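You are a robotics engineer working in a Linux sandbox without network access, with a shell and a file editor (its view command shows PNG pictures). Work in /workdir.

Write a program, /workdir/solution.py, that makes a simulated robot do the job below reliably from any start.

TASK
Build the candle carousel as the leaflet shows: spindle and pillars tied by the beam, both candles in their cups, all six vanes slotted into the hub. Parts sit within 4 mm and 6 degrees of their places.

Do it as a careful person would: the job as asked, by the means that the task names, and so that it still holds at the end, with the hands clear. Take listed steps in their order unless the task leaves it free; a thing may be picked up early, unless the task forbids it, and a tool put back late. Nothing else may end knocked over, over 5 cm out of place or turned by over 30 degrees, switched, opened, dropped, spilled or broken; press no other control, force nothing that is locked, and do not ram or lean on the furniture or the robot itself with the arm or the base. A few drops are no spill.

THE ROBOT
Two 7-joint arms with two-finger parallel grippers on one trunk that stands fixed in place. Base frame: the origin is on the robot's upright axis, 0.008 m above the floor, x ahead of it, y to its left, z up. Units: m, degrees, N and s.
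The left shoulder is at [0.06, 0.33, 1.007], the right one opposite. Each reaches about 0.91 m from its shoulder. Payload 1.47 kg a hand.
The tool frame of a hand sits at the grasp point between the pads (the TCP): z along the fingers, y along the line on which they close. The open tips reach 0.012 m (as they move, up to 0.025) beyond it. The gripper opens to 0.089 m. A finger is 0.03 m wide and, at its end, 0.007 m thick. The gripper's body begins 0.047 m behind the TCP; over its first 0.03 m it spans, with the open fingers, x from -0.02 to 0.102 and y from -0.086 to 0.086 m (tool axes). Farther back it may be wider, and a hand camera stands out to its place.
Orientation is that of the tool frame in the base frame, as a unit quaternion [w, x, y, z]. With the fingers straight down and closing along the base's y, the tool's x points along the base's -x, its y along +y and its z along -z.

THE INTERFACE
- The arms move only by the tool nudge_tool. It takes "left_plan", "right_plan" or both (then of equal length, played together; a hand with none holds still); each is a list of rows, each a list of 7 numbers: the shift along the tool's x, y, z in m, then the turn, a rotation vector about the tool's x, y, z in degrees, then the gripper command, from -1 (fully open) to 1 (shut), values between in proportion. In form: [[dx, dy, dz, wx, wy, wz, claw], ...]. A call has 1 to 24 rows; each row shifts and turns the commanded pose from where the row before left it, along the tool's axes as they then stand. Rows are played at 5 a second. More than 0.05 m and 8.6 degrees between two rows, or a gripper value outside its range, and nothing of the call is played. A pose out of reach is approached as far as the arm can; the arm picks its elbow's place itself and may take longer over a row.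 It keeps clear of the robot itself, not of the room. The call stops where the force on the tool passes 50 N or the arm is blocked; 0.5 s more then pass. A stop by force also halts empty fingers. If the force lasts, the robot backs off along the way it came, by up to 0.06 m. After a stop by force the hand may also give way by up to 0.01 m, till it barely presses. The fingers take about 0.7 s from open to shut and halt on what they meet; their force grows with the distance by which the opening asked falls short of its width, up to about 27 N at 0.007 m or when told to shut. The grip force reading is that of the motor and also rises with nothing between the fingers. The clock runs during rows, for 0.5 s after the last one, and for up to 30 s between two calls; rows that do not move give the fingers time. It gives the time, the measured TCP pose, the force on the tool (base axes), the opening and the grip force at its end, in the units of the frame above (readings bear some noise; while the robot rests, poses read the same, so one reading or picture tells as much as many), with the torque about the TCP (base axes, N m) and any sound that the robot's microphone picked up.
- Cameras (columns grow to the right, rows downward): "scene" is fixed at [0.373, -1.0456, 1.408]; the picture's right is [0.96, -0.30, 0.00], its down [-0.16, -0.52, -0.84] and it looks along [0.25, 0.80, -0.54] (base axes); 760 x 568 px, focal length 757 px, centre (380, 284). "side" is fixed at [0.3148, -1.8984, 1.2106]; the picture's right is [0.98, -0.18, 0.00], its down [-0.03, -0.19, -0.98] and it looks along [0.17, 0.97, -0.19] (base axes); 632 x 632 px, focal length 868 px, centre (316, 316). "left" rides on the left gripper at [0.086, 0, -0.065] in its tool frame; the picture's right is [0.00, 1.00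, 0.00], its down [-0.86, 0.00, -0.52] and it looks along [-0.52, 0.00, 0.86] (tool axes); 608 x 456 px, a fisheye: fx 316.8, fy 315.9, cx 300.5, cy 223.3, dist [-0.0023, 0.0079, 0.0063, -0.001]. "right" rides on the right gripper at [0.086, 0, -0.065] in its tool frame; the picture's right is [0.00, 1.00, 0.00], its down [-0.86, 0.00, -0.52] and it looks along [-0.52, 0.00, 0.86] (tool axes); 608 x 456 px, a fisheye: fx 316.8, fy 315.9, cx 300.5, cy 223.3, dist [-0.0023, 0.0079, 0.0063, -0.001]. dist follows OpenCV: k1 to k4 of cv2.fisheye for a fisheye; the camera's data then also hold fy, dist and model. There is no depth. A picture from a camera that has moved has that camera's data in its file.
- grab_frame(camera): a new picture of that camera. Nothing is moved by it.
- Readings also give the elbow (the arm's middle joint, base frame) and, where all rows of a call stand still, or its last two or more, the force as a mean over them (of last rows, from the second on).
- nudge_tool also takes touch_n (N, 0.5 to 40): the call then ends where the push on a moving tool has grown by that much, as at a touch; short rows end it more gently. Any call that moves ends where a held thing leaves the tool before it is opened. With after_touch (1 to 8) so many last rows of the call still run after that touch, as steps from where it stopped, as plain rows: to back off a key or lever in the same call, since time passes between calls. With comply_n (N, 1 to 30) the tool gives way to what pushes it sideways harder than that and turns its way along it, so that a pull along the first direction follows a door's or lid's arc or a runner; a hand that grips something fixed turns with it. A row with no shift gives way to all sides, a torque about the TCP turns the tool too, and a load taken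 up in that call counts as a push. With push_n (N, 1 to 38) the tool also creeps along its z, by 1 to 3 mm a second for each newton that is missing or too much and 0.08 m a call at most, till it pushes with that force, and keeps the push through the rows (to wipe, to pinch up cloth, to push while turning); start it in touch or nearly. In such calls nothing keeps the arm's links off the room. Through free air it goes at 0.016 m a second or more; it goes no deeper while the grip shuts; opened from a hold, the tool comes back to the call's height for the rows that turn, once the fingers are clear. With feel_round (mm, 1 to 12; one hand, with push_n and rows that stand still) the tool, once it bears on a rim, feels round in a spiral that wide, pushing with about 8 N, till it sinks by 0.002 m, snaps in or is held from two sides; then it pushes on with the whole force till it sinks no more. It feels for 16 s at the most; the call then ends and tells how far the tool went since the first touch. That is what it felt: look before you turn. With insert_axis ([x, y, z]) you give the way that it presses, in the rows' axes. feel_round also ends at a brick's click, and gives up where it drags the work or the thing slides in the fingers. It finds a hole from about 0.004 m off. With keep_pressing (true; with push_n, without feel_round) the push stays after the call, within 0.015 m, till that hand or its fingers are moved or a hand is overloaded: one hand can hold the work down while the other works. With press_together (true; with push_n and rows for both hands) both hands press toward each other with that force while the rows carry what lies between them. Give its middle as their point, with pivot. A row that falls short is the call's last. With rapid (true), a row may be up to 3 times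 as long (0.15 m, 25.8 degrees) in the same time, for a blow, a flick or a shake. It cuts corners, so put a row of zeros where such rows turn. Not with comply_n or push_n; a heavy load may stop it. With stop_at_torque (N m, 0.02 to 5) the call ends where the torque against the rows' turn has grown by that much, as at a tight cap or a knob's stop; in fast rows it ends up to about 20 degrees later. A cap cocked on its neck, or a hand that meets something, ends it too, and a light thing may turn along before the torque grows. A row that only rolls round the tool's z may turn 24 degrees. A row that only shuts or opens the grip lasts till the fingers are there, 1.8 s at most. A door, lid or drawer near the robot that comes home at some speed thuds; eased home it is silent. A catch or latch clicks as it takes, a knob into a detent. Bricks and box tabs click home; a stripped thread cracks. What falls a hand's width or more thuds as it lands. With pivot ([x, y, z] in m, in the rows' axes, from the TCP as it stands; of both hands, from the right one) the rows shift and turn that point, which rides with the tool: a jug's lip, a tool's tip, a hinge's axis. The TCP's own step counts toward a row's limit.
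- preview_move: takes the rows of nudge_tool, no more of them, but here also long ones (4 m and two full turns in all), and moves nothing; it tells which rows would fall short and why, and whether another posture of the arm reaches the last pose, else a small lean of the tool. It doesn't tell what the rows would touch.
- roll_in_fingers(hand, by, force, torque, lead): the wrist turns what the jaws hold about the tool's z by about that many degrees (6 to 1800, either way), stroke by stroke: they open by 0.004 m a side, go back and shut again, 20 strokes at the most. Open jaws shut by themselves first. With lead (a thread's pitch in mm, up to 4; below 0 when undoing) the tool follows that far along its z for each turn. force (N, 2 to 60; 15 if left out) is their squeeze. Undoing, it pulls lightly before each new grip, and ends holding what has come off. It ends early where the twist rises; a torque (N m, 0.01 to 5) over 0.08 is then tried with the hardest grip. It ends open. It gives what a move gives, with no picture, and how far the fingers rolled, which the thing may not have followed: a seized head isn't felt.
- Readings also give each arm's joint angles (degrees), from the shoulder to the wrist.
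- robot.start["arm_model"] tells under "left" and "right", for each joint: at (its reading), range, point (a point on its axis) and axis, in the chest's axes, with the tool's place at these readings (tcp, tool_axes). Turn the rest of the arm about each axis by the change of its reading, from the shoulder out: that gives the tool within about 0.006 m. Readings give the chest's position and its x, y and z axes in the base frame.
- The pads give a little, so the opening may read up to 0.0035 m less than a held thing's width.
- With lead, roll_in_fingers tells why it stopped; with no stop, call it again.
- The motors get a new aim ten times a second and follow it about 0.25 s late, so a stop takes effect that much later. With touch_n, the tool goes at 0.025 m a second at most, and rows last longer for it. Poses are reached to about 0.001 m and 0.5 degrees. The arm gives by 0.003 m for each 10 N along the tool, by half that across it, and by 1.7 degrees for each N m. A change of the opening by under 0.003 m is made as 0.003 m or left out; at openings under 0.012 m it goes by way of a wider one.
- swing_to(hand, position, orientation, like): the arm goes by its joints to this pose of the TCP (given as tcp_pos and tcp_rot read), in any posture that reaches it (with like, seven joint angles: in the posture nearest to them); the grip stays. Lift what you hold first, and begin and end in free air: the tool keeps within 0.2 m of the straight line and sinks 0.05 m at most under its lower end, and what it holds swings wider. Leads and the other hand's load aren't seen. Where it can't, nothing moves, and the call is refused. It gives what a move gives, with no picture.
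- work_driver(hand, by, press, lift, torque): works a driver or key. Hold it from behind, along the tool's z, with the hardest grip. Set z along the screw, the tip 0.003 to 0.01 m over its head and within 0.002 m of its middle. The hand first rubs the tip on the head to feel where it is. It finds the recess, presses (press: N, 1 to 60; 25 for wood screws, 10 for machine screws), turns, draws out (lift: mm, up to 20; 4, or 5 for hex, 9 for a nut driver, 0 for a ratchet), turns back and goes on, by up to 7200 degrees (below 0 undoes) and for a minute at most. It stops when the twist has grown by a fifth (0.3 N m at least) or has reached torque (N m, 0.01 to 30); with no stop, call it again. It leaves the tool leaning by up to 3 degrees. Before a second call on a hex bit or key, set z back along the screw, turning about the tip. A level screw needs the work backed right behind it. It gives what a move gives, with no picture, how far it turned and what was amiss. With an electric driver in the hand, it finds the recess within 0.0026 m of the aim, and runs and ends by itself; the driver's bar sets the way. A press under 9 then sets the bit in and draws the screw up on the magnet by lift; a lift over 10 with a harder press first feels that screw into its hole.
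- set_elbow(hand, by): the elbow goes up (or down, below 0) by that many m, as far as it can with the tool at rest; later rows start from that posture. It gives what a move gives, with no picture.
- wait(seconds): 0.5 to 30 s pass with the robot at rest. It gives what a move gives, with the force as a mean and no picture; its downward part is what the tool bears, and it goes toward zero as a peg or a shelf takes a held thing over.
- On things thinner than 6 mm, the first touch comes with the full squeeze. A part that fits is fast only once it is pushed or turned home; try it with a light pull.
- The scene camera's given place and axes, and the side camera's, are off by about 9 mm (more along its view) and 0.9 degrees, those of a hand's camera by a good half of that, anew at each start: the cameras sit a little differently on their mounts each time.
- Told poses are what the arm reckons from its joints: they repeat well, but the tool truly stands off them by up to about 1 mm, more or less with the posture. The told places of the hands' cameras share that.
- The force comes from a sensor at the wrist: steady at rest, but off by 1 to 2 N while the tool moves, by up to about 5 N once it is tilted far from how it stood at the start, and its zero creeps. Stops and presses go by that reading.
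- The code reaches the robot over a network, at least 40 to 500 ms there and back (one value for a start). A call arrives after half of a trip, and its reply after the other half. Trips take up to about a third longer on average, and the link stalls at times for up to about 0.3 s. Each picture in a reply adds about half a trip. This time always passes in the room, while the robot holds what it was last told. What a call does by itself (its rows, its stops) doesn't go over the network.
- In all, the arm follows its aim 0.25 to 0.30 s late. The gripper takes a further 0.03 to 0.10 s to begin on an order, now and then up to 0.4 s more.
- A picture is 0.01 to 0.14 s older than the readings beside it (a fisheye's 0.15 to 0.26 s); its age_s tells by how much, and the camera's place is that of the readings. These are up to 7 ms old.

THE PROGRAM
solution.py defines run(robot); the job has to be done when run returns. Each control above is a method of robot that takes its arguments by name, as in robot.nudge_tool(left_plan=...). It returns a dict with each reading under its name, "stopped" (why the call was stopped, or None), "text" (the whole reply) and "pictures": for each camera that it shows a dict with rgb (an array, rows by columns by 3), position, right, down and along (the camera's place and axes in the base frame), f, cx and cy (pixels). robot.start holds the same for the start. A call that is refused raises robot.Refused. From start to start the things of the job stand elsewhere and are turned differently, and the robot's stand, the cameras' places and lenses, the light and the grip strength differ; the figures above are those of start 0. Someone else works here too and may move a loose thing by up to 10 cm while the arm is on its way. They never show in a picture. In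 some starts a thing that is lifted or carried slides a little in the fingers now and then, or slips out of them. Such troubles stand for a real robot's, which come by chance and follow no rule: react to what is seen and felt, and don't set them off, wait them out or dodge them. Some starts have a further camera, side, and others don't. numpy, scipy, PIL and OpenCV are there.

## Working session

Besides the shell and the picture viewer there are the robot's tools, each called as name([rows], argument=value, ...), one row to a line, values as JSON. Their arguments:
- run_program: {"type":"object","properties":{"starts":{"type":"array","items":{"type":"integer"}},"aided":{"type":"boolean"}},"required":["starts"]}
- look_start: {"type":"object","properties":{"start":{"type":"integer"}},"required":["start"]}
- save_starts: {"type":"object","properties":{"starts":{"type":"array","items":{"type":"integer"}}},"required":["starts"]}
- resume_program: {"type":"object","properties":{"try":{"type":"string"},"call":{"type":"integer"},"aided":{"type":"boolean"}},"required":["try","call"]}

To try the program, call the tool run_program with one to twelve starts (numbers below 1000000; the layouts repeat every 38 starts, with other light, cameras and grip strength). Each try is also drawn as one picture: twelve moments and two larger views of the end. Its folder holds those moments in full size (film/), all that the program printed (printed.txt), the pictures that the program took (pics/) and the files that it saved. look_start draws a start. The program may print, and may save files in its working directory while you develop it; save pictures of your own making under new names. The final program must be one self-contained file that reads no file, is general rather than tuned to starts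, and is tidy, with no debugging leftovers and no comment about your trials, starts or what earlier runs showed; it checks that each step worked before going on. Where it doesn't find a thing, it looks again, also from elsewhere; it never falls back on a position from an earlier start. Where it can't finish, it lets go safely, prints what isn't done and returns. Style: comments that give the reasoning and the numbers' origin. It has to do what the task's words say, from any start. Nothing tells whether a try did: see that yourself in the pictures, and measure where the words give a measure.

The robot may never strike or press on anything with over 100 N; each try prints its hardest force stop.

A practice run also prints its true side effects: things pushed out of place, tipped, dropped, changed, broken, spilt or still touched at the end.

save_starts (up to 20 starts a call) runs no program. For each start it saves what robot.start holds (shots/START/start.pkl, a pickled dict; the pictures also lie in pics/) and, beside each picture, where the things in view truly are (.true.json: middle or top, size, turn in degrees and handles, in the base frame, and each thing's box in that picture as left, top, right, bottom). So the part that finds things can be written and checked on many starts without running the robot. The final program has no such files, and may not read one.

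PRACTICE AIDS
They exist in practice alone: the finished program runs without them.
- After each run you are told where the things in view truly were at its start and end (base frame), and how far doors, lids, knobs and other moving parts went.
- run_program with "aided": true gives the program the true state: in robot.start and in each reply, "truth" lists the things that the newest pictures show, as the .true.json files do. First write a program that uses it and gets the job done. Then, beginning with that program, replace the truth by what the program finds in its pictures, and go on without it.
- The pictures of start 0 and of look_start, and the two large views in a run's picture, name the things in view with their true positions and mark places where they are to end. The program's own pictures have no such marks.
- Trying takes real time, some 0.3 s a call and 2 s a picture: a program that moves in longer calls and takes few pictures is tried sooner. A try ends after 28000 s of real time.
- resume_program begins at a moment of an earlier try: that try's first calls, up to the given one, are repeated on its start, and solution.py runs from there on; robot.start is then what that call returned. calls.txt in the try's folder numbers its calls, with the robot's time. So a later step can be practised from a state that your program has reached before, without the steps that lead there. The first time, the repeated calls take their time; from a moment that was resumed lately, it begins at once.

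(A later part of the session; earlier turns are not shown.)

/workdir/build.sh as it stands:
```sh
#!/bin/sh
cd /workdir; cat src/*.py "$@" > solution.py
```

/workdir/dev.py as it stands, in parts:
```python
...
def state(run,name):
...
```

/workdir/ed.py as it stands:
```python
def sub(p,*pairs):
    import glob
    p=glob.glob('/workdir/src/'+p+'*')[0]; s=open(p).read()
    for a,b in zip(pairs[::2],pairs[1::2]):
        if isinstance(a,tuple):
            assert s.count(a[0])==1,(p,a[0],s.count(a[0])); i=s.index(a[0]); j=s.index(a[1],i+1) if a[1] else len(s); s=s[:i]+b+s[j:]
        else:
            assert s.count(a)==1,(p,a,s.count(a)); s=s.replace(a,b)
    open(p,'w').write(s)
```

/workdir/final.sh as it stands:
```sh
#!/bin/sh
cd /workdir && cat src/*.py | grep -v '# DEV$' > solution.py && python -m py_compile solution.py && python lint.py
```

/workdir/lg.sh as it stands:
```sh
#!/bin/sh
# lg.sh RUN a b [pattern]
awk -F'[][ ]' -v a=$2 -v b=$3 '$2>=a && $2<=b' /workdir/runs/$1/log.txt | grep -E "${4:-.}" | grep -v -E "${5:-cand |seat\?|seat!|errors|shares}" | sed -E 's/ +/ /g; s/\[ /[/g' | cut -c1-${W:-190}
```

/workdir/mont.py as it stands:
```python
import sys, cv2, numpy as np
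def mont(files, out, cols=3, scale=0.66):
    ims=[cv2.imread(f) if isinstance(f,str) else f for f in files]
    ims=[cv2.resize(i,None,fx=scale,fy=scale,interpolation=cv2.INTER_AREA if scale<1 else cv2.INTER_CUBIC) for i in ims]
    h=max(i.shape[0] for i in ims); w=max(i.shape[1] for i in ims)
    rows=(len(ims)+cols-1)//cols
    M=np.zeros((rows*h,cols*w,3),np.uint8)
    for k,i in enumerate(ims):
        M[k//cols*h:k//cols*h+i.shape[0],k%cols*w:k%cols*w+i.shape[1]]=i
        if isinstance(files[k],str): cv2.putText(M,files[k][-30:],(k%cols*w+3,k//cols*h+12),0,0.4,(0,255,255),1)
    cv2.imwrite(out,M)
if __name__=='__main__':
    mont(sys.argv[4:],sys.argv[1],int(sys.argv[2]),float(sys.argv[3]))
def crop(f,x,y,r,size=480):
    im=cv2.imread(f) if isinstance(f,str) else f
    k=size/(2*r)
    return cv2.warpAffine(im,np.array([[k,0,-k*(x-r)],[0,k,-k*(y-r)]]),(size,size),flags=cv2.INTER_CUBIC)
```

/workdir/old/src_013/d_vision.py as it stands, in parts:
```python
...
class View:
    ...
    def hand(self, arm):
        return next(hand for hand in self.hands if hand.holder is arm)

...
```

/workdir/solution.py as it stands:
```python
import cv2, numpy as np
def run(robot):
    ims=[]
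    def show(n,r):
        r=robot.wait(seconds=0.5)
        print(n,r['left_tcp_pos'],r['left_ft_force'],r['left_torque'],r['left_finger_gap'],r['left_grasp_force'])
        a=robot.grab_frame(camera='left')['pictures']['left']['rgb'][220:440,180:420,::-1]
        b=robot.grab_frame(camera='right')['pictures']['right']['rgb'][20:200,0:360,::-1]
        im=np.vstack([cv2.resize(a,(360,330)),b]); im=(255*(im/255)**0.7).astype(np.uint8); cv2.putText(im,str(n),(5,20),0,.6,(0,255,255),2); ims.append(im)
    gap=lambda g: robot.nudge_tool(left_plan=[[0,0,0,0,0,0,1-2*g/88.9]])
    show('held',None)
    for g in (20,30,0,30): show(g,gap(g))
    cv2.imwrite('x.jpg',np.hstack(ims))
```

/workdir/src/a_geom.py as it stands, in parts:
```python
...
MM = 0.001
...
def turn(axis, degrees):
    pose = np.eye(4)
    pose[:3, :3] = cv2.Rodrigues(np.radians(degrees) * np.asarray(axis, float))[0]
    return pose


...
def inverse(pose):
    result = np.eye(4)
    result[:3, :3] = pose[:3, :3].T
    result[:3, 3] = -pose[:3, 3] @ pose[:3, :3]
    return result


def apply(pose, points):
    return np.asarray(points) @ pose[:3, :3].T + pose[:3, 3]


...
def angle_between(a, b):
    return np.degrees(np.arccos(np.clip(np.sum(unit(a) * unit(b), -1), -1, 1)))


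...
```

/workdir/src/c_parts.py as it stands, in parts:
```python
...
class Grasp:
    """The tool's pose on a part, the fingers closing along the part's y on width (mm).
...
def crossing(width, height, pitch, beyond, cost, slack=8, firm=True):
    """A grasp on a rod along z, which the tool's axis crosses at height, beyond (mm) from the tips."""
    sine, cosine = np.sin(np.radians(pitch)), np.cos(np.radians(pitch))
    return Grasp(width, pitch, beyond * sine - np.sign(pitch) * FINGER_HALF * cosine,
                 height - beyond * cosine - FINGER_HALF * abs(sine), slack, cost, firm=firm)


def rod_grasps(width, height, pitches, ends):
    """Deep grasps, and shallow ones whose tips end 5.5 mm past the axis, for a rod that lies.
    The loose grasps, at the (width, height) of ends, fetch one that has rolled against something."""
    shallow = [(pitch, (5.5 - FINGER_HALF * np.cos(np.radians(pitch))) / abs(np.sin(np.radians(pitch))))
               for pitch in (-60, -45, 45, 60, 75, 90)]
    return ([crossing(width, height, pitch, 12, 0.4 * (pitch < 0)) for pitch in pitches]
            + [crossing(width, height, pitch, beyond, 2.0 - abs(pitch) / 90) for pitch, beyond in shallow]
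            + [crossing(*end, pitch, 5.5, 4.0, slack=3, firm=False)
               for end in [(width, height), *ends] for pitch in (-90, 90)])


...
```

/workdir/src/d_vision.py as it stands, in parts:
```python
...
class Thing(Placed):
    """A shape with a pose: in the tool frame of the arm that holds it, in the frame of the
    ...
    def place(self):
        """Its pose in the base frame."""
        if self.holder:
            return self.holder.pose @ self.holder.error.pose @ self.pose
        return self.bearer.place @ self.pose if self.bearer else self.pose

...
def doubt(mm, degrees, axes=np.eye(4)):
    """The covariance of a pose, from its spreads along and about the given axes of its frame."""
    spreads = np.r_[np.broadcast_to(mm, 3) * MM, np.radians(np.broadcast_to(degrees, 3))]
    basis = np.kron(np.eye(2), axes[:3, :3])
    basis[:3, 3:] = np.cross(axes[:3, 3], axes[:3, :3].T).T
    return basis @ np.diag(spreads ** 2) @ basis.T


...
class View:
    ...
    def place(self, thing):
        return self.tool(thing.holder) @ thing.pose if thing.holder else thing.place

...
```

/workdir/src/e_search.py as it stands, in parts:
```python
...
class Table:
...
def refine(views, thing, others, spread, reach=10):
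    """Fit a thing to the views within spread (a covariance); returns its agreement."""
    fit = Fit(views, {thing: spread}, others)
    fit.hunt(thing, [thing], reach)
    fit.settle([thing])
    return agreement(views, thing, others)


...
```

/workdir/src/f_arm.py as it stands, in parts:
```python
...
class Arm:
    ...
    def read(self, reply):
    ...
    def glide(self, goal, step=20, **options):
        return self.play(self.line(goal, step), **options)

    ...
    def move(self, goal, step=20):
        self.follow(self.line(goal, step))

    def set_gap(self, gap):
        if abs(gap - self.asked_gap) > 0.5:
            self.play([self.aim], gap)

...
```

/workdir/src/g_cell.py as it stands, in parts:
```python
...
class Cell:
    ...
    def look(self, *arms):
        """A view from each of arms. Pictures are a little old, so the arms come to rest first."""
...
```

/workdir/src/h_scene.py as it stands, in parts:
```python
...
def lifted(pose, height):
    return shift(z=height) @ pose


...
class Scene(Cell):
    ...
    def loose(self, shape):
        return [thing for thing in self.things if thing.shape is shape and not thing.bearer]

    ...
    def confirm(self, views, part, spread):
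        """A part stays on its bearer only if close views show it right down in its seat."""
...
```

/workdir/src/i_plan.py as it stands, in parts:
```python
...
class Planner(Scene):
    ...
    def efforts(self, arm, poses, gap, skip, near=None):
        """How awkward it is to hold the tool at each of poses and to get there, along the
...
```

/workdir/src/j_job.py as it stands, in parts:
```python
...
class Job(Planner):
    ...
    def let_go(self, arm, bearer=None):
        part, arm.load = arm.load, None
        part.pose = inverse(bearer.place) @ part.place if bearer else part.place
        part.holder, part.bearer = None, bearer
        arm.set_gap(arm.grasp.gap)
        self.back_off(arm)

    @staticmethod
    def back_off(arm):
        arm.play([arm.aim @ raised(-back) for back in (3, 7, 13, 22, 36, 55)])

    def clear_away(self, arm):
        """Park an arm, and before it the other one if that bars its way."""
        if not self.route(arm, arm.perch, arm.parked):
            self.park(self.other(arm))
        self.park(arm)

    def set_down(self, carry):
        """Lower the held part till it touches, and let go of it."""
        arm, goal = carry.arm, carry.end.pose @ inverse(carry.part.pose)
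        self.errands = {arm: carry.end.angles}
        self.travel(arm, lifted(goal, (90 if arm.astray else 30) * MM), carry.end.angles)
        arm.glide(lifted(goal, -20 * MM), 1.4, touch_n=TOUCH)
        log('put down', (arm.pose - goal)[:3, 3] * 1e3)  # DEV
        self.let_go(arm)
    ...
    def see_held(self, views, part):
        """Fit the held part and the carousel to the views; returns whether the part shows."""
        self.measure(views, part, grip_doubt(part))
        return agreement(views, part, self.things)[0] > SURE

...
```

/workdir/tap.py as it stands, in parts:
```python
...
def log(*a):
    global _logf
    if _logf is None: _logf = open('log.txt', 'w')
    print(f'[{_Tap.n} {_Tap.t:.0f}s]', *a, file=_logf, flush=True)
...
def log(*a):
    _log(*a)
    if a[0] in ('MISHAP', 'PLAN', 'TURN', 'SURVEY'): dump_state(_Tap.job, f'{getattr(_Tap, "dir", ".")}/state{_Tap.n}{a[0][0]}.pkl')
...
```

View /workdir/runs/045_start190/x.jpg

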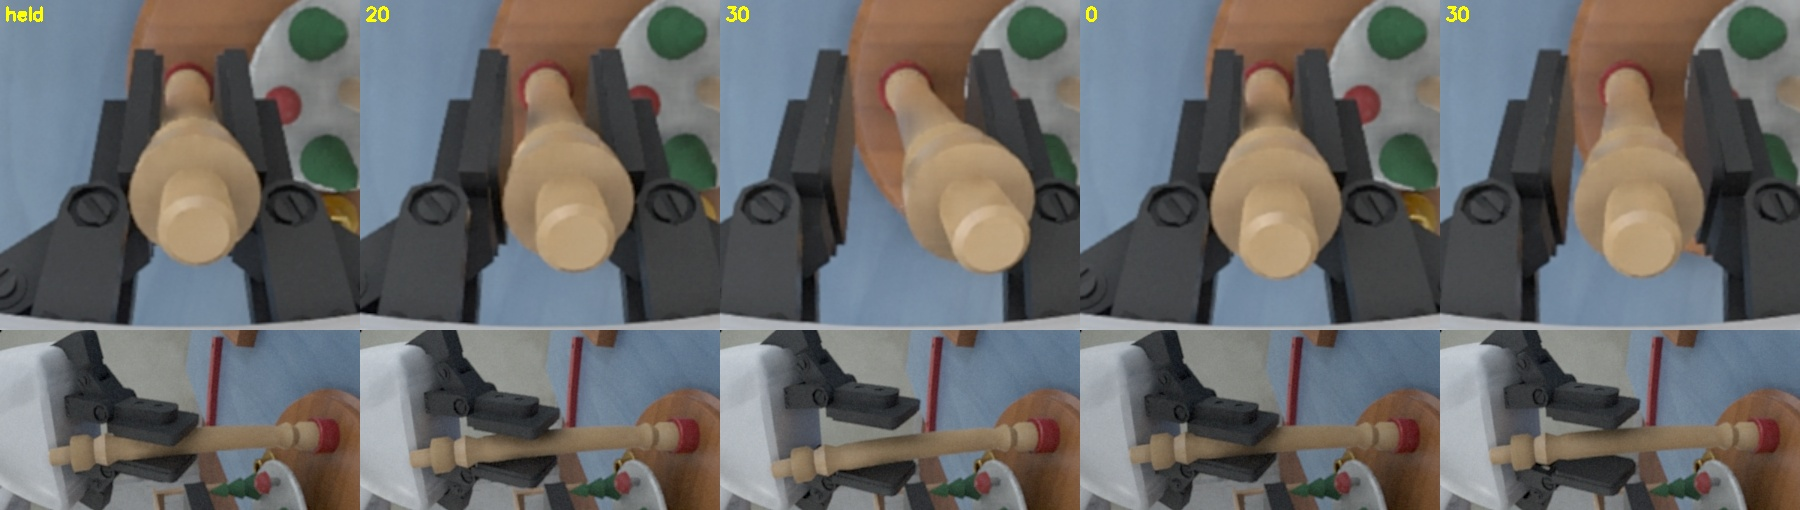

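```bash
cd /workdir; grep -n "def refine" -A16 src/e_search.py src/d_vision.py | cut -d- -f3-; cat st.py; python - <<'E'
from ed import sub
sub('c_', """    The loose grasps, at the (width, height) of ends, fetch one that has rolled against something.\"\"\"""",
"""    The loose grasps, also at the (width, height) of ends, fetch one that has rolled far off or
    against something.\"\"\"""",
"""            + [crossing(*end, pitch, 5.5, 4.0, slack=3, firm=False)
               for end in [(width, height), *ends] for pitch in (-90, 90)])""",
"""            + [Grasp(thick, pitch, way * along, -5.5, 3, 4.0, turn(Y, -90 * way), firm=False)
               for thick, along in [(width, height), *ends] for way in (-1, 1) for pitch in (0, 40)])""")
sub('j_', """        arm.set_gap(arm.grasp.gap)
        self.back_off(arm)

    @staticmethod
""", """        arm.set_gap(arm.grasp.gap)
        if bearer and part.shape in RODS:
            self.shed(arm, part)
        self.back_off(arm)

    def shed(self, arm, rod):
        \"\"\"A seated rod may cling to a pad, and would then come out with the hand. It shows by
        leaning 4 degrees or more with the opened finger, and a new grip frees it.\"\"\"
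        seated = rod.pose
        for _ in range(3):
            share, _ = refine(self.look(*self.arms), rod, self.things, doubt(0.4, (1, 1, 0.01)), 24)
            lean, rod.pose = angle_between(rod.pose[:3, 2], Z), seated
            log('shed', rod.shape.name, round(share, 2), round(lean, 1))  # DEV
            if share > SURE and lean < 2.5:
                return
            arm.set_gap(0)
            arm.set_gap(arm.grasp.gap)

    @staticmethod
""")
E
./build.sh tap.py && python -m py_compile solution.py
```

```text
src/e_search.py:132:def refine(views, thing, others, spread, reach=10):
    """Fit a thing to the views within spread (a covariance); returns its agreement."""
    fit = Fit(views, {thing: spread}, others)
    fit.hunt(thing, [thing], reach)
    fit.settle([thing])
    return agreement(views, thing, others)


def find(chart, shape, rests, table, known, count=1, fallen=False):
    """Up to count things of that shape that the views bear out and that aren't among the known.
    For a fallen thing the rests are only rough."""
    found, sure = [], []
    for score, pose in chart.candidates(shape, rests, table)[:4 * count + 20]:
        thing = Thing(shape, pose)
        if len(sure) >= count and score < 0.8 * sure[count - 1]:
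            break
        if any(overlap(thing, other, 3 * MM) > 0.5 for other in known):
import sys,pickle,glob,numpy as np
for d in sorted(sum((glob.glob(f'runs/{r}_*') for r in sys.argv[1:]),[])):
    f=open(d+'/tape.pkl','rb'); pickle.load(f); i=0; cur=[]; last=None
    while True:
        try: n,k,r=pickle.load(f)
        except EOFError: break
        i+=1
        if isinstance(r,str): continue
        if k.get('touch_n')==6:
            h='left' if 'left_plan' in k else 'right'
            if not cur: cur=[last[h+'_joint angles']]; rows=0
            cur.append(r[h+'_joint angles']); rows+=len(k[h+'_plan'])
        elif cur:
            c=np.array(cur)
            if abs(c[:,2]).max()>8: print(d[5:],i,h,rows*2,c.round().astype(int).tolist())
            cur=[]
        if 'left_joint angles' in r: last=r
```

resume_program(try="044_start190", call=125)

```text
start 190: the program ran to its end; ended at 863 s after 289 calls; force stops 0; side effects: none; picture: runs/046_start190/film.png
truly, at the start (base frame, m): carousel base middle [0.583, -0.128, 0.757], turned 5.0 degrees; carousel spindle middle [0.857, 0.291, 0.838], turned 112.0 degrees; carousel pillar middle [0.688, 0.247, 0.831], turned -2.0 degrees; carousel candle middle [0.685, 0.157, 0.779], turned -2.0 degrees; carousel pillar middle [0.686, 0.202, 0.831], turned -2.0 degrees; carousel candle middle [0.684, 0.112, 0.779], turned -2.0 degrees; carousel beam middle [0.551, 0.228, 0.745], turned 13.0 degrees; carousel hub middle [0.487, -0.302, 0.749], turned 137.0 degrees; carousel vane middle [0.653, -0.303, 0.757], turned 175.0 degrees; carousel vane middle [0.649, -0.349, 0.757], turned 175.0 degrees; carousel vane middle [0.645, -0.395, 0.757], turned 175.0 degrees; carousel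 vane middle [0.641, -0.441, 0.757], turned 175.0 degrees; carousel vane middle [0.637, -0.486, 0.757], turned 175.0 degrees; carousel vane middle [0.548, -0.473, 0.745], turned 98.0 degrees
truly, at the end (base frame, m): carousel base middle [0.583, -0.128, 0.757], turned 5.0 degrees; carousel spindle middle [0.583, -0.127, 0.858], turned 71.0 degrees; carousel pillar middle [0.857, -0.127, 0.748], turned 128.0 degrees; carousel candle middle [0.685, 0.157, 0.779], turned -2.0 degrees; carousel pillar middle [0.65, -0.122, 0.843], turned 63.0 degrees; carousel candle middle [0.684, 0.112, 0.779], turned -2.0 degrees; carousel beam middle [0.551, 0.228, 0.745], turned 13.0 degrees; carousel hub middle [0.487, -0.302, 0.749], turned 137.0 degrees; carousel vane middle [0.653, -0.303, 0.757], turned 175.0 degrees; carousel vane middle [0.649, -0.349, 0.757], turned 175.0 degrees; carousel vane middle [0.645, -0.395, 0.757], turned 175.0 degrees; carousel vane middle [0.641, -0.441, 0.757], turned 175.0 degrees; carousel vane middle [0.637, -0.486, 0.757], turned 175.0 degrees; carousel vane middle [0.548, -0.473, 0.745], turned 98.0 degrees
pillar 2 of 2: no hand can take the pillar where it lies
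pillar 2 of 2: no hand can take the pillar where it lies
pillar 2 of 2: no hand can take the pillar where it lies
pillar 2 of 2: no hand can take the pillar where it lies
pillar 2 of 2: no hand can take the pillar where it lies
pillar 2 of 2: no hand can take the pillar where it lies
pillar 2 of 2: no hand can take the pillar where it lies
pillar 2 of 2: no hand can take the pillar where it lies
Not done: pillar 2 of 2, candle 1 of 2, candle 2 of 2, beam 1 of 1, hub 1 of 1, vane 1 of 6, vane 2 of 6, vane 3 of 6, vane 4 of 6, vane 5 of 6, vane 6 of 6.
```

```bash
cd /workdir; ./lg.sh 046_start190 0 120 'shed|PLAN|MISHAP'; ls runs/046_start190/state* | head -5; grep -n "def " dev.py; grep -n "def load_state" -A22 dev.py
```

```text
[33 305s] PLAN pillar right 0.08 35 [40. 58. 0. 62. 6. 26. -10.] True [7. 42. -0. 77. 36. 73. -117.]
[79 380s] shed pillar 0.86 0.2
[83 383s] MISHAP pillar 2 of 2 no hand can take the pillar where it lies
[116 439s] MISHAP pillar 2 of 2 no hand can take the pillar where it lies
runs/046_start190/state116M.pkl
runs/046_start190/state116S.pkl
runs/046_start190/state134M.pkl
runs/046_start190/state134S.pkl
runs/046_start190/state156M.pkl
6:def mmdeg(T): return untwist(T)*[1e3,1e3,1e3,57.3,57.3,57.3]
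7:def fake(s): return types.SimpleNamespace(start=pickle.load(open(f'/workdir/shots/{s%38}/start.pkl','rb')))
8:def draw(view,things,box=None,others=(),size=600):
20:def tape(d):
33:def fill(rep):
37:def views_of(d):
45:def true_things(s):
58:def log(*a): pass
59:def snap(*a): pass
60:def state(run,name):
```

```bash
cd /workdir && cat > t51.py <<'E'
from dev import *
j=state('046_start190','83M')
p=j.loose(PILLAR)[0]
print(apply(p.place,[[0,0,0],[0,0,.166]]).round(3), apply(j.leaflet.place,np.array([[-210,-96,0],[210,-96,0],[-210,97,0],[210,97,0]])*MM).round(3))
for skip in ([p],[p,j.leaflet]):
  out=[]
  for arm in j.arms:
    for i,g in enumerate(GRASPS[PILLAR]):
        c,a=j.efforts(arm,p.pose@np.array(SYMMETRIES[PILLAR])@g.pose,g.gap,skip)
        if np.isfinite(c.min()): out.append((arm.name[0],i,g.pitch,g.firm,round(float(c.min()),1)))
  print(out)
E
sed -n 60,63p dev.py; python t51.py
```

```text
def state(run,name):
    d='/workdir/runs/'+run; J=Job(types.SimpleNamespace(start=pickle.load(open(d+'/tape.pkl','rb')))); s=pickle.load(open(f'{d}/state{name}.pkl','rb'))
    T=[Thing(globals()[n.upper()],p,None if h is None else J.arms[h]) for n,p,h,b in s['things']]
    for t,(n,p,h,b) in zip(T,s['things']):
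[[ 0.79 -0.18  0.75]
 [ 0.92 -0.08  0.75]] [[ 0.76 -0.21  0.74]
 [ 0.81 -0.63  0.74]
 [ 0.95 -0.19  0.74]
 [ 1.   -0.61  0.74]]
[]
[('r', 5, -60, True, 0.3), ('r', 6, -45, True, 0.6), ('r', 8, 60, True, 0.5), ('r', 12, 40, False, 0.8), ('r', 18, 40, False, 0.4)]
```

```bash
cd /workdir && python - <<'E'
import base64,glob
f=sorted(glob.glob('runs/046_start190/state*P.pkl'))[0]
open('ex13.py','w').write('''
import base64 as _b
_S=_pk.loads(_b.b64decode(%r))
def _run(robot):
    J=Job(robot); s=_S
    T=[Thing(globals()[n.upper()],p) for n,p,h,b in s['things']]
    for t,(n,p,h,b) in zip(T,s['things']): t.bearer=None if b is None else T[b]
    J.things=[t for t in T[:s['n']] if not (t.shape is PILLAR and t.place[1,3]<0)]
    J.base=T[0]; J.table=Table(*s['table'])
    for a,d in zip(J.arms,s['arms']): a.mount.pose=d['mount']
    arm=J.arms[0]; arm.asked_gap=0; J.arms[1].asked_gap=30
    seat=max(SEATS[PILLAR],key=lambda p:(J.base.pose@p)[0,3])
    part=Thing(PILLAR,inverse(arm.pose)@J.base.pose@seat,arm); J.things.append(part); arm.load=part; arm.grasp=GRASPS[PILLAR][1]
    print(J.see_held(J.look(*J.arms),part), apply(inverse(part.pose),np.zeros(3))*1e3, arm.grasp.pose[:3,3]*1e3)
    J.let_go(arm,J.base)
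    J.confirm(J.look(*J.arms), part, SEAT_DOUBT / 2); print('seated',bool(part.bearer))
''' % base64.b64encode(open(f,'rb').read()))
E
./build.sh tap.py ex13.py && python -m py_compile solution.py
```

```text
(no output)
```

resume_program(try="044_start190", call=113)

```text
start 190: the program ran to its end; ended at 224 s after 22 calls; force stops 0; side effects: none; picture: runs/047_start190/film.png
truly, at the start (base frame, m): carousel base middle [0.583, -0.128, 0.757], turned 5.0 degrees; carousel spindle middle [0.857, 0.291, 0.838], turned 112.0 degrees; carousel pillar middle [0.688, 0.247, 0.831], turned -2.0 degrees; carousel candle middle [0.685, 0.157, 0.779], turned -2.0 degrees; carousel pillar middle [0.686, 0.202, 0.831], turned -2.0 degrees; carousel candle middle [0.684, 0.112, 0.779], turned -2.0 degrees; carousel beam middle [0.551, 0.228, 0.745], turned 13.0 degrees; carousel hub middle [0.487, -0.302, 0.749], turned 137.0 degrees; carousel vane middle [0.653, -0.303, 0.757], turned 175.0 degrees; carousel vane middle [0.649, -0.349, 0.757], turned 175.0 degrees; carousel vane middle [0.645, -0.395, 0.757], turned 175.0 degrees; carousel vane middle [0.641, -0.441, 0.757], turned 175.0 degrees; carousel vane middle [0.637, -0.486, 0.757], turned 175.0 degrees; carousel vane middle [0.548, -0.473, 0.745], turned 98.0 degrees
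truly, at the end (base frame, m): carousel base middle [0.583, -0.128, 0.757], turned 5.0 degrees; carousel spindle middle [0.583, -0.127, 0.858], turned 71.0 degrees; carousel pillar middle [0.65, -0.122, 0.843], turned 20.0 degrees; carousel candle middle [0.685, 0.157, 0.779], turned -2.0 degrees; carousel pillar middle [0.687, 0.202, 0.831], turned -2.0 degrees; carousel candle middle [0.684, 0.112, 0.779], turned -2.0 degrees; carousel beam middle [0.551, 0.228, 0.745], turned 13.0 degrees; carousel hub middle [0.487, -0.302, 0.749], turned 137.0 degrees; carousel vane middle [0.653, -0.303, 0.757], turned 175.0 degrees; carousel vane middle [0.649, -0.349, 0.757], turned 175.0 degrees; carousel vane middle [0.645, -0.395, 0.757], turned 175.0 degrees; carousel vane middle [0.641, -0.441, 0.757], turned 175.0 degrees; carousel vane middle [0.637, -0.486, 0.757], turned 175.0 degrees; carousel vane middle [0.548, -0.473, 0.745], turned 98.0 degrees; vane rail middle [0.7, -0.423, 0.751], turned 175.0 degrees; candle carousel leaflet middle [0.881, -0.412, 0.871], turned -83.0 degrees
True [ -0.     5.86 113.62] [ -6.63   0.   109.47]
seated True
```

```bash
cd /workdir && ./lg.sh 047_start190 0 120 'shed|PLACED'
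```

```text
[7 212s] shed pillar 0.81 3.7
[12 216s] shed pillar 0.67 3.4
[17 220s] shed pillar 0.91 0.2
[21 224s] PLACED pillar [67.3 0.82 21.14] [-0.7 0.82 0.14 -0.14 -0.24 -0. ]
```

```bash
cd /workdir; sed '/J.let_go(arm,J.base)/,$d' ex13.py > ex14.py && cat >> ex14.py <<'E'
    arm.load=None; part.pose=inverse(J.base.pose)@part.place; part.holder=None; part.bearer=J.base; seated=part.pose; top=arm.aim
    def once():
        arm.set_gap(0); arm.set_gap(30)
        share,_=refine(J.look(J.arms[1]),part,J.things,doubt(0.4,(1,1,0.01)),24)
        lean,part.pose=angle_between(part.pose[:3,2],Z),seated
        return round(float(lean),1)
    for dz in (0,-2,-4,-7,-10,1,2,4):
        if dz: arm.move(lifted(top,dz*MM),2)
        L=[once() for _ in range(6)]
        while L[-1]>2 and len(L)<14: L.append(once())
        print(dz,L)
E
./build.sh tap.py ex14.py && python -m py_compile solution.py
```

```text
(no output)
```

resume_program(try="044_start190", call=113)

```text
start 190: the program ran to its end; ended at 481 s after 298 calls; force stops 0; side effects: cc pillar0 is still touched; picture: runs/048_start190/film.png
truly, at the start (base frame, m): carousel base middle [0.583, -0.128, 0.757], turned 5.0 degrees; carousel spindle middle [0.857, 0.291, 0.838], turned 112.0 degrees; carousel pillar middle [0.688, 0.247, 0.831], turned -2.0 degrees; carousel candle middle [0.685, 0.157, 0.779], turned -2.0 degrees; carousel pillar middle [0.686, 0.202, 0.831], turned -2.0 degrees; carousel candle middle [0.684, 0.112, 0.779], turned -2.0 degrees; carousel beam middle [0.551, 0.228, 0.745], turned 13.0 degrees; carousel hub middle [0.487, -0.302, 0.749], turned 137.0 degrees; carousel vane middle [0.653, -0.303, 0.757], turned 175.0 degrees; carousel vane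 middle [0.649, -0.349, 0.757], turned 175.0 degrees; carousel vane middle [0.645, -0.395, 0.757], turned 175.0 degrees; carousel vane middle [0.641, -0.441, 0.757], turned 175.0 degrees; carousel vane middle [0.637, -0.486, 0.757], turned 175.0 degrees; carousel vane middle [0.548, -0.473, 0.745], turned 98.0 degrees
truly, at the end (base frame, m): carousel base middle [0.583, -0.128, 0.757], turned 5.0 degrees; carousel spindle middle [0.583, -0.127, 0.858], turned 71.0 degrees; carousel pillar middle [0.645, -0.123, 0.847], turned 19.0 degrees; carousel candle middle [0.685, 0.157, 0.779], turned -2.0 degrees; carousel pillar middle [0.687, 0.202, 0.831], turned -2.0 degrees; carousel candle middle [0.684, 0.112, 0.779], turned -2.0 degrees; carousel beam middle [0.551, 0.228, 0.745], turned 13.0 degrees; carousel hub middle [0.487, -0.302, 0.749], turned 137.0 degrees; carousel vane middle [0.653, -0.303, 0.757], turned 175.0 degrees; carousel vane middle [0.649, -0.349, 0.757], turned 175.0 degrees; carousel vane middle [0.645, -0.395, 0.757], turned 175.0 degrees; carousel vane middle [0.641, -0.441, 0.757], turned 175.0 degrees; carousel vane middle [0.637, -0.486, 0.757], turned 175.0 degrees; carousel vane middle [0.548, -0.473, 0.745], turned 98.0 degrees; vane rail middle [0.7, -0.423, 0.751], turned 175.0 degrees; candle carousel leaflet middle [0.881, -0.412, 0.871], turned -83.0 degrees
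True [  0.02   5.83 113.63] [ -6.63   0.   109.47]
0 [3.8, 3.2, 0.2, 0.3, 0.6, 0.2]
-2 [0.2, 0.2, 0.3, 0.2, 0.2, 0.1]
-4 [0.1, 0.1, 0.4, 0.2, 0.2, 0.2]
-7 [0.1, 0.2, 0.2, 0.4, 0.2, 0.1]
-10 [0.2, 0.3, 0.3, 0.2, 0.2, 0.2]
1 [3.5, 3.7, 3.8, 3.8, 3.7, 3.7, 3.8, 3.8, 3.9, 3.8, 3.8, 3.8, 3.8, 3.8]
2 [3.7, 3.7, 3.7, 3.7, 3.7, 3.6, 3.7, 3.6, 3.2, 3.5, 3.7, 3.6, 3.2, 3.3]
4 [3.4, 3.4, 3.5, 3.5, 3.4, 3.5, 3.5, 3.5, 3.4, 3.5, 3.6, 3.6, 3.7, 3.7]
```

```bash
cd /workdir; python - <<'E'
from ed import sub
sub('c_', """    PILLAR: (rod_grasps(14, 100,""", """    # A pad's corner, up to 28 mm above the grasp, must keep off the bead at 131 mm even after a slide.
    PILLAR: (rod_grasps(14, 90,""")
sub('j_', ('        """A seated rod may cling', "        seated = rod.pose"),
'''        """A seated rod may be caught on a pad's upper edge, and would come out with the hand. It
        then leans by over 3 degrees with the opened finger; it is freed and set upright lower down."""
''',
"""                return
            arm.set_gap(0)
""", """                return
            arm.glide(lifted(arm.aim, -5 * MM), 1, touch_n=8)
            arm.set_gap(0)
""")
E
sed '/for dz in/,$d' ex14.py > ex15.py && cat >> ex15.py <<'E'
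    for dz in (0,1,2,4,6,8):
        if dz: arm.move(lifted(top,dz*MM),2)
        a=once(); J.shed(arm,part)
        print(dz,a,(arm.pose-top)[2,3]*1e3,once())
    J.back_off(arm)
E
./build.sh tap.py ex15.py && python -m py_compile solution.py
```

```text
(no output)
```

resume_program(try="044_start190", call=113)

```text
start 190: the program ran to its end; ended at 373 s after 165 calls; force stops 0; side effects: none; picture: runs/049_start190/film.png
truly, at the start (base frame, m): carousel base middle [0.583, -0.128, 0.757], turned 5.0 degrees; carousel spindle middle [0.857, 0.291, 0.838], turned 112.0 degrees; carousel pillar middle [0.688, 0.247, 0.831], turned -2.0 degrees; carousel candle middle [0.685, 0.157, 0.779], turned -2.0 degrees; carousel pillar middle [0.686, 0.202, 0.831], turned -2.0 degrees; carousel candle middle [0.684, 0.112, 0.779], turned -2.0 degrees; carousel beam middle [0.551, 0.228, 0.745], turned 13.0 degrees; carousel hub middle [0.487, -0.302, 0.749], turned 137.0 degrees; carousel vane middle [0.653, -0.303, 0.757], turned 175.0 degrees; carousel vane middle [0.649, -0.349, 0.757], turned 175.0 degrees; carousel vane middle [0.645, -0.395, 0.757], turned 175.0 degrees; carousel vane middle [0.641, -0.441, 0.757], turned 175.0 degrees; carousel vane middle [0.637, -0.486, 0.757], turned 175.0 degrees; carousel vane middle [0.548, -0.473, 0.745], turned 98.0 degrees
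truly, at the end (base frame, m): carousel base middle [0.583, -0.128, 0.757], turned 4.0 degrees; carousel spindle middle [0.578, -0.13, 0.858], turned 70.0 degrees; carousel pillar middle [0.753, -0.266, 0.748], turned -169.0 degrees; carousel candle middle [0.685, 0.157, 0.779], turned -2.0 degrees; carousel pillar middle [0.687, 0.202, 0.831], turned -2.0 degrees; carousel candle middle [0.684, 0.112, 0.779], turned -2.0 degrees; carousel beam middle [0.551, 0.228, 0.745], turned 13.0 degrees; carousel hub middle [0.487, -0.302, 0.749], turned 137.0 degrees; carousel vane middle [0.653, -0.303, 0.757], turned 175.0 degrees; carousel vane middle [0.649, -0.349, 0.757], turned 175.0 degrees; carousel vane middle [0.645, -0.395, 0.757], turned 175.0 degrees; carousel vane middle [0.641, -0.441, 0.757], turned 175.0 degrees; carousel vane middle [0.637, -0.486, 0.757], turned 175.0 degrees; carousel vane middle [0.548, -0.473, 0.745], turned 98.0 degrees; vane rail middle [0.7, -0.423, 0.751], turned 175.0 degrees; candle carousel leaflet middle [0.881, -0.412, 0.871], turned -83.0 degrees
True [  0.01   5.84 113.63] [-6.63  0.   99.47]
0 3.9 -14.900000000000023 1.4
1 1.2 -14.000000000000012 0.9
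2 1.3 -12.900000000000023 0.3
4 0.2 -10.700000000000042 0.5
6 0.6 -9.000000000000007 1.2
8 0.5 -6.800000000000028 1.1
```

```bash
cd /workdir; ./lg.sh 049_start190 0 40 'shed|STOP'; python - <<'E'
import cv2,glob,numpy as np
P=sorted(glob.glob('/workdir/runs/049_start190/pics/*right.png'))
ims=[]
for p in P[1:7]:
    im=cv2.imread(p)[0:300,0:420]; im=(255*(im/255)**0.7).astype(np.uint8); cv2.putText(im,p[-13:-4],(5,20),0,.6,(0,255,255),2); ims.append(im)
cv2.imwrite('/workdir/m.jpg',np.vstack([np.hstack(ims[:3]),np.hstack(ims[3:])]))
E
```

```text
[9 214s] shed pillar 0.82 3.8
[15 220s] shed pillar 0.02 1.2
[21 225s] shed pillar 0.01 0.8
[36 241s] shed pillar 0.01 1.3
```

View /workdir/m.jpg

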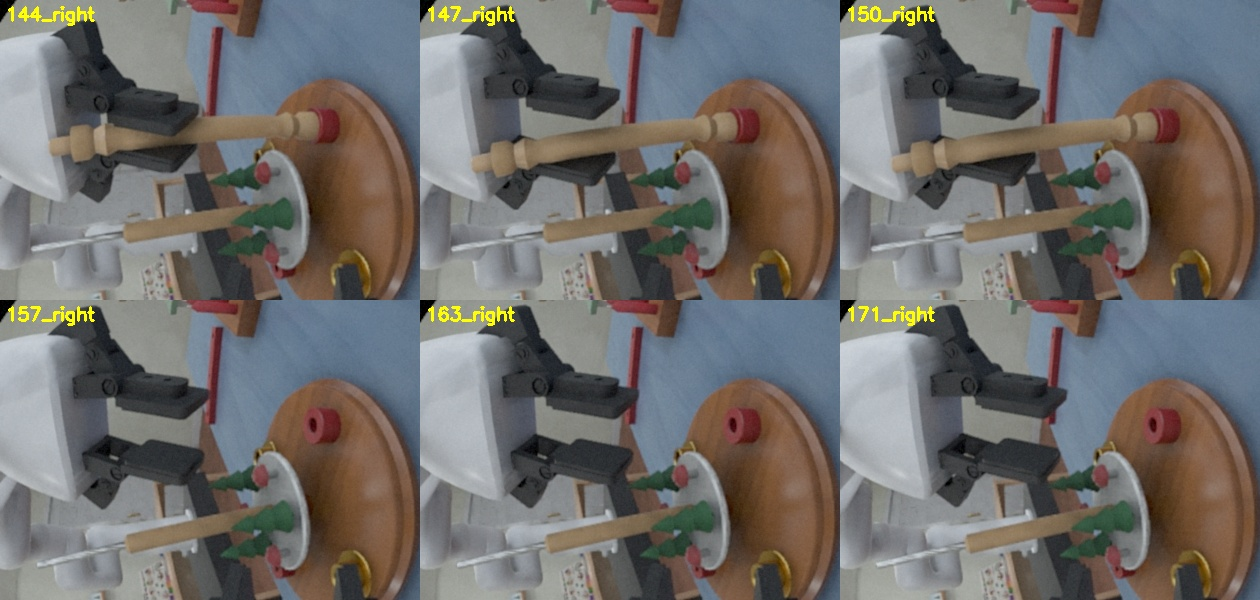

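```bash
cd /workdir; python - <<'E'
from ed import sub
sub('j_', ('        """A seated rod may be caught', "        seated = rod.pose"),
'''        """A seated rod may cling to a pad, and would come out with the hand. It then leans by
        over 3 degrees with the opened finger; a new grip sets it upright and may free it."""
''',
"""            arm.glide(lifted(arm.aim, -5 * MM), 1, touch_n=8)
""", "",
"""        seated = rod.pose
        for _ in range(3):""", """        seated = rod.pose
        for _ in range(5):""")
E
./build.sh tap.py && python -m py_compile solution.py
```

```text
(no output)
```

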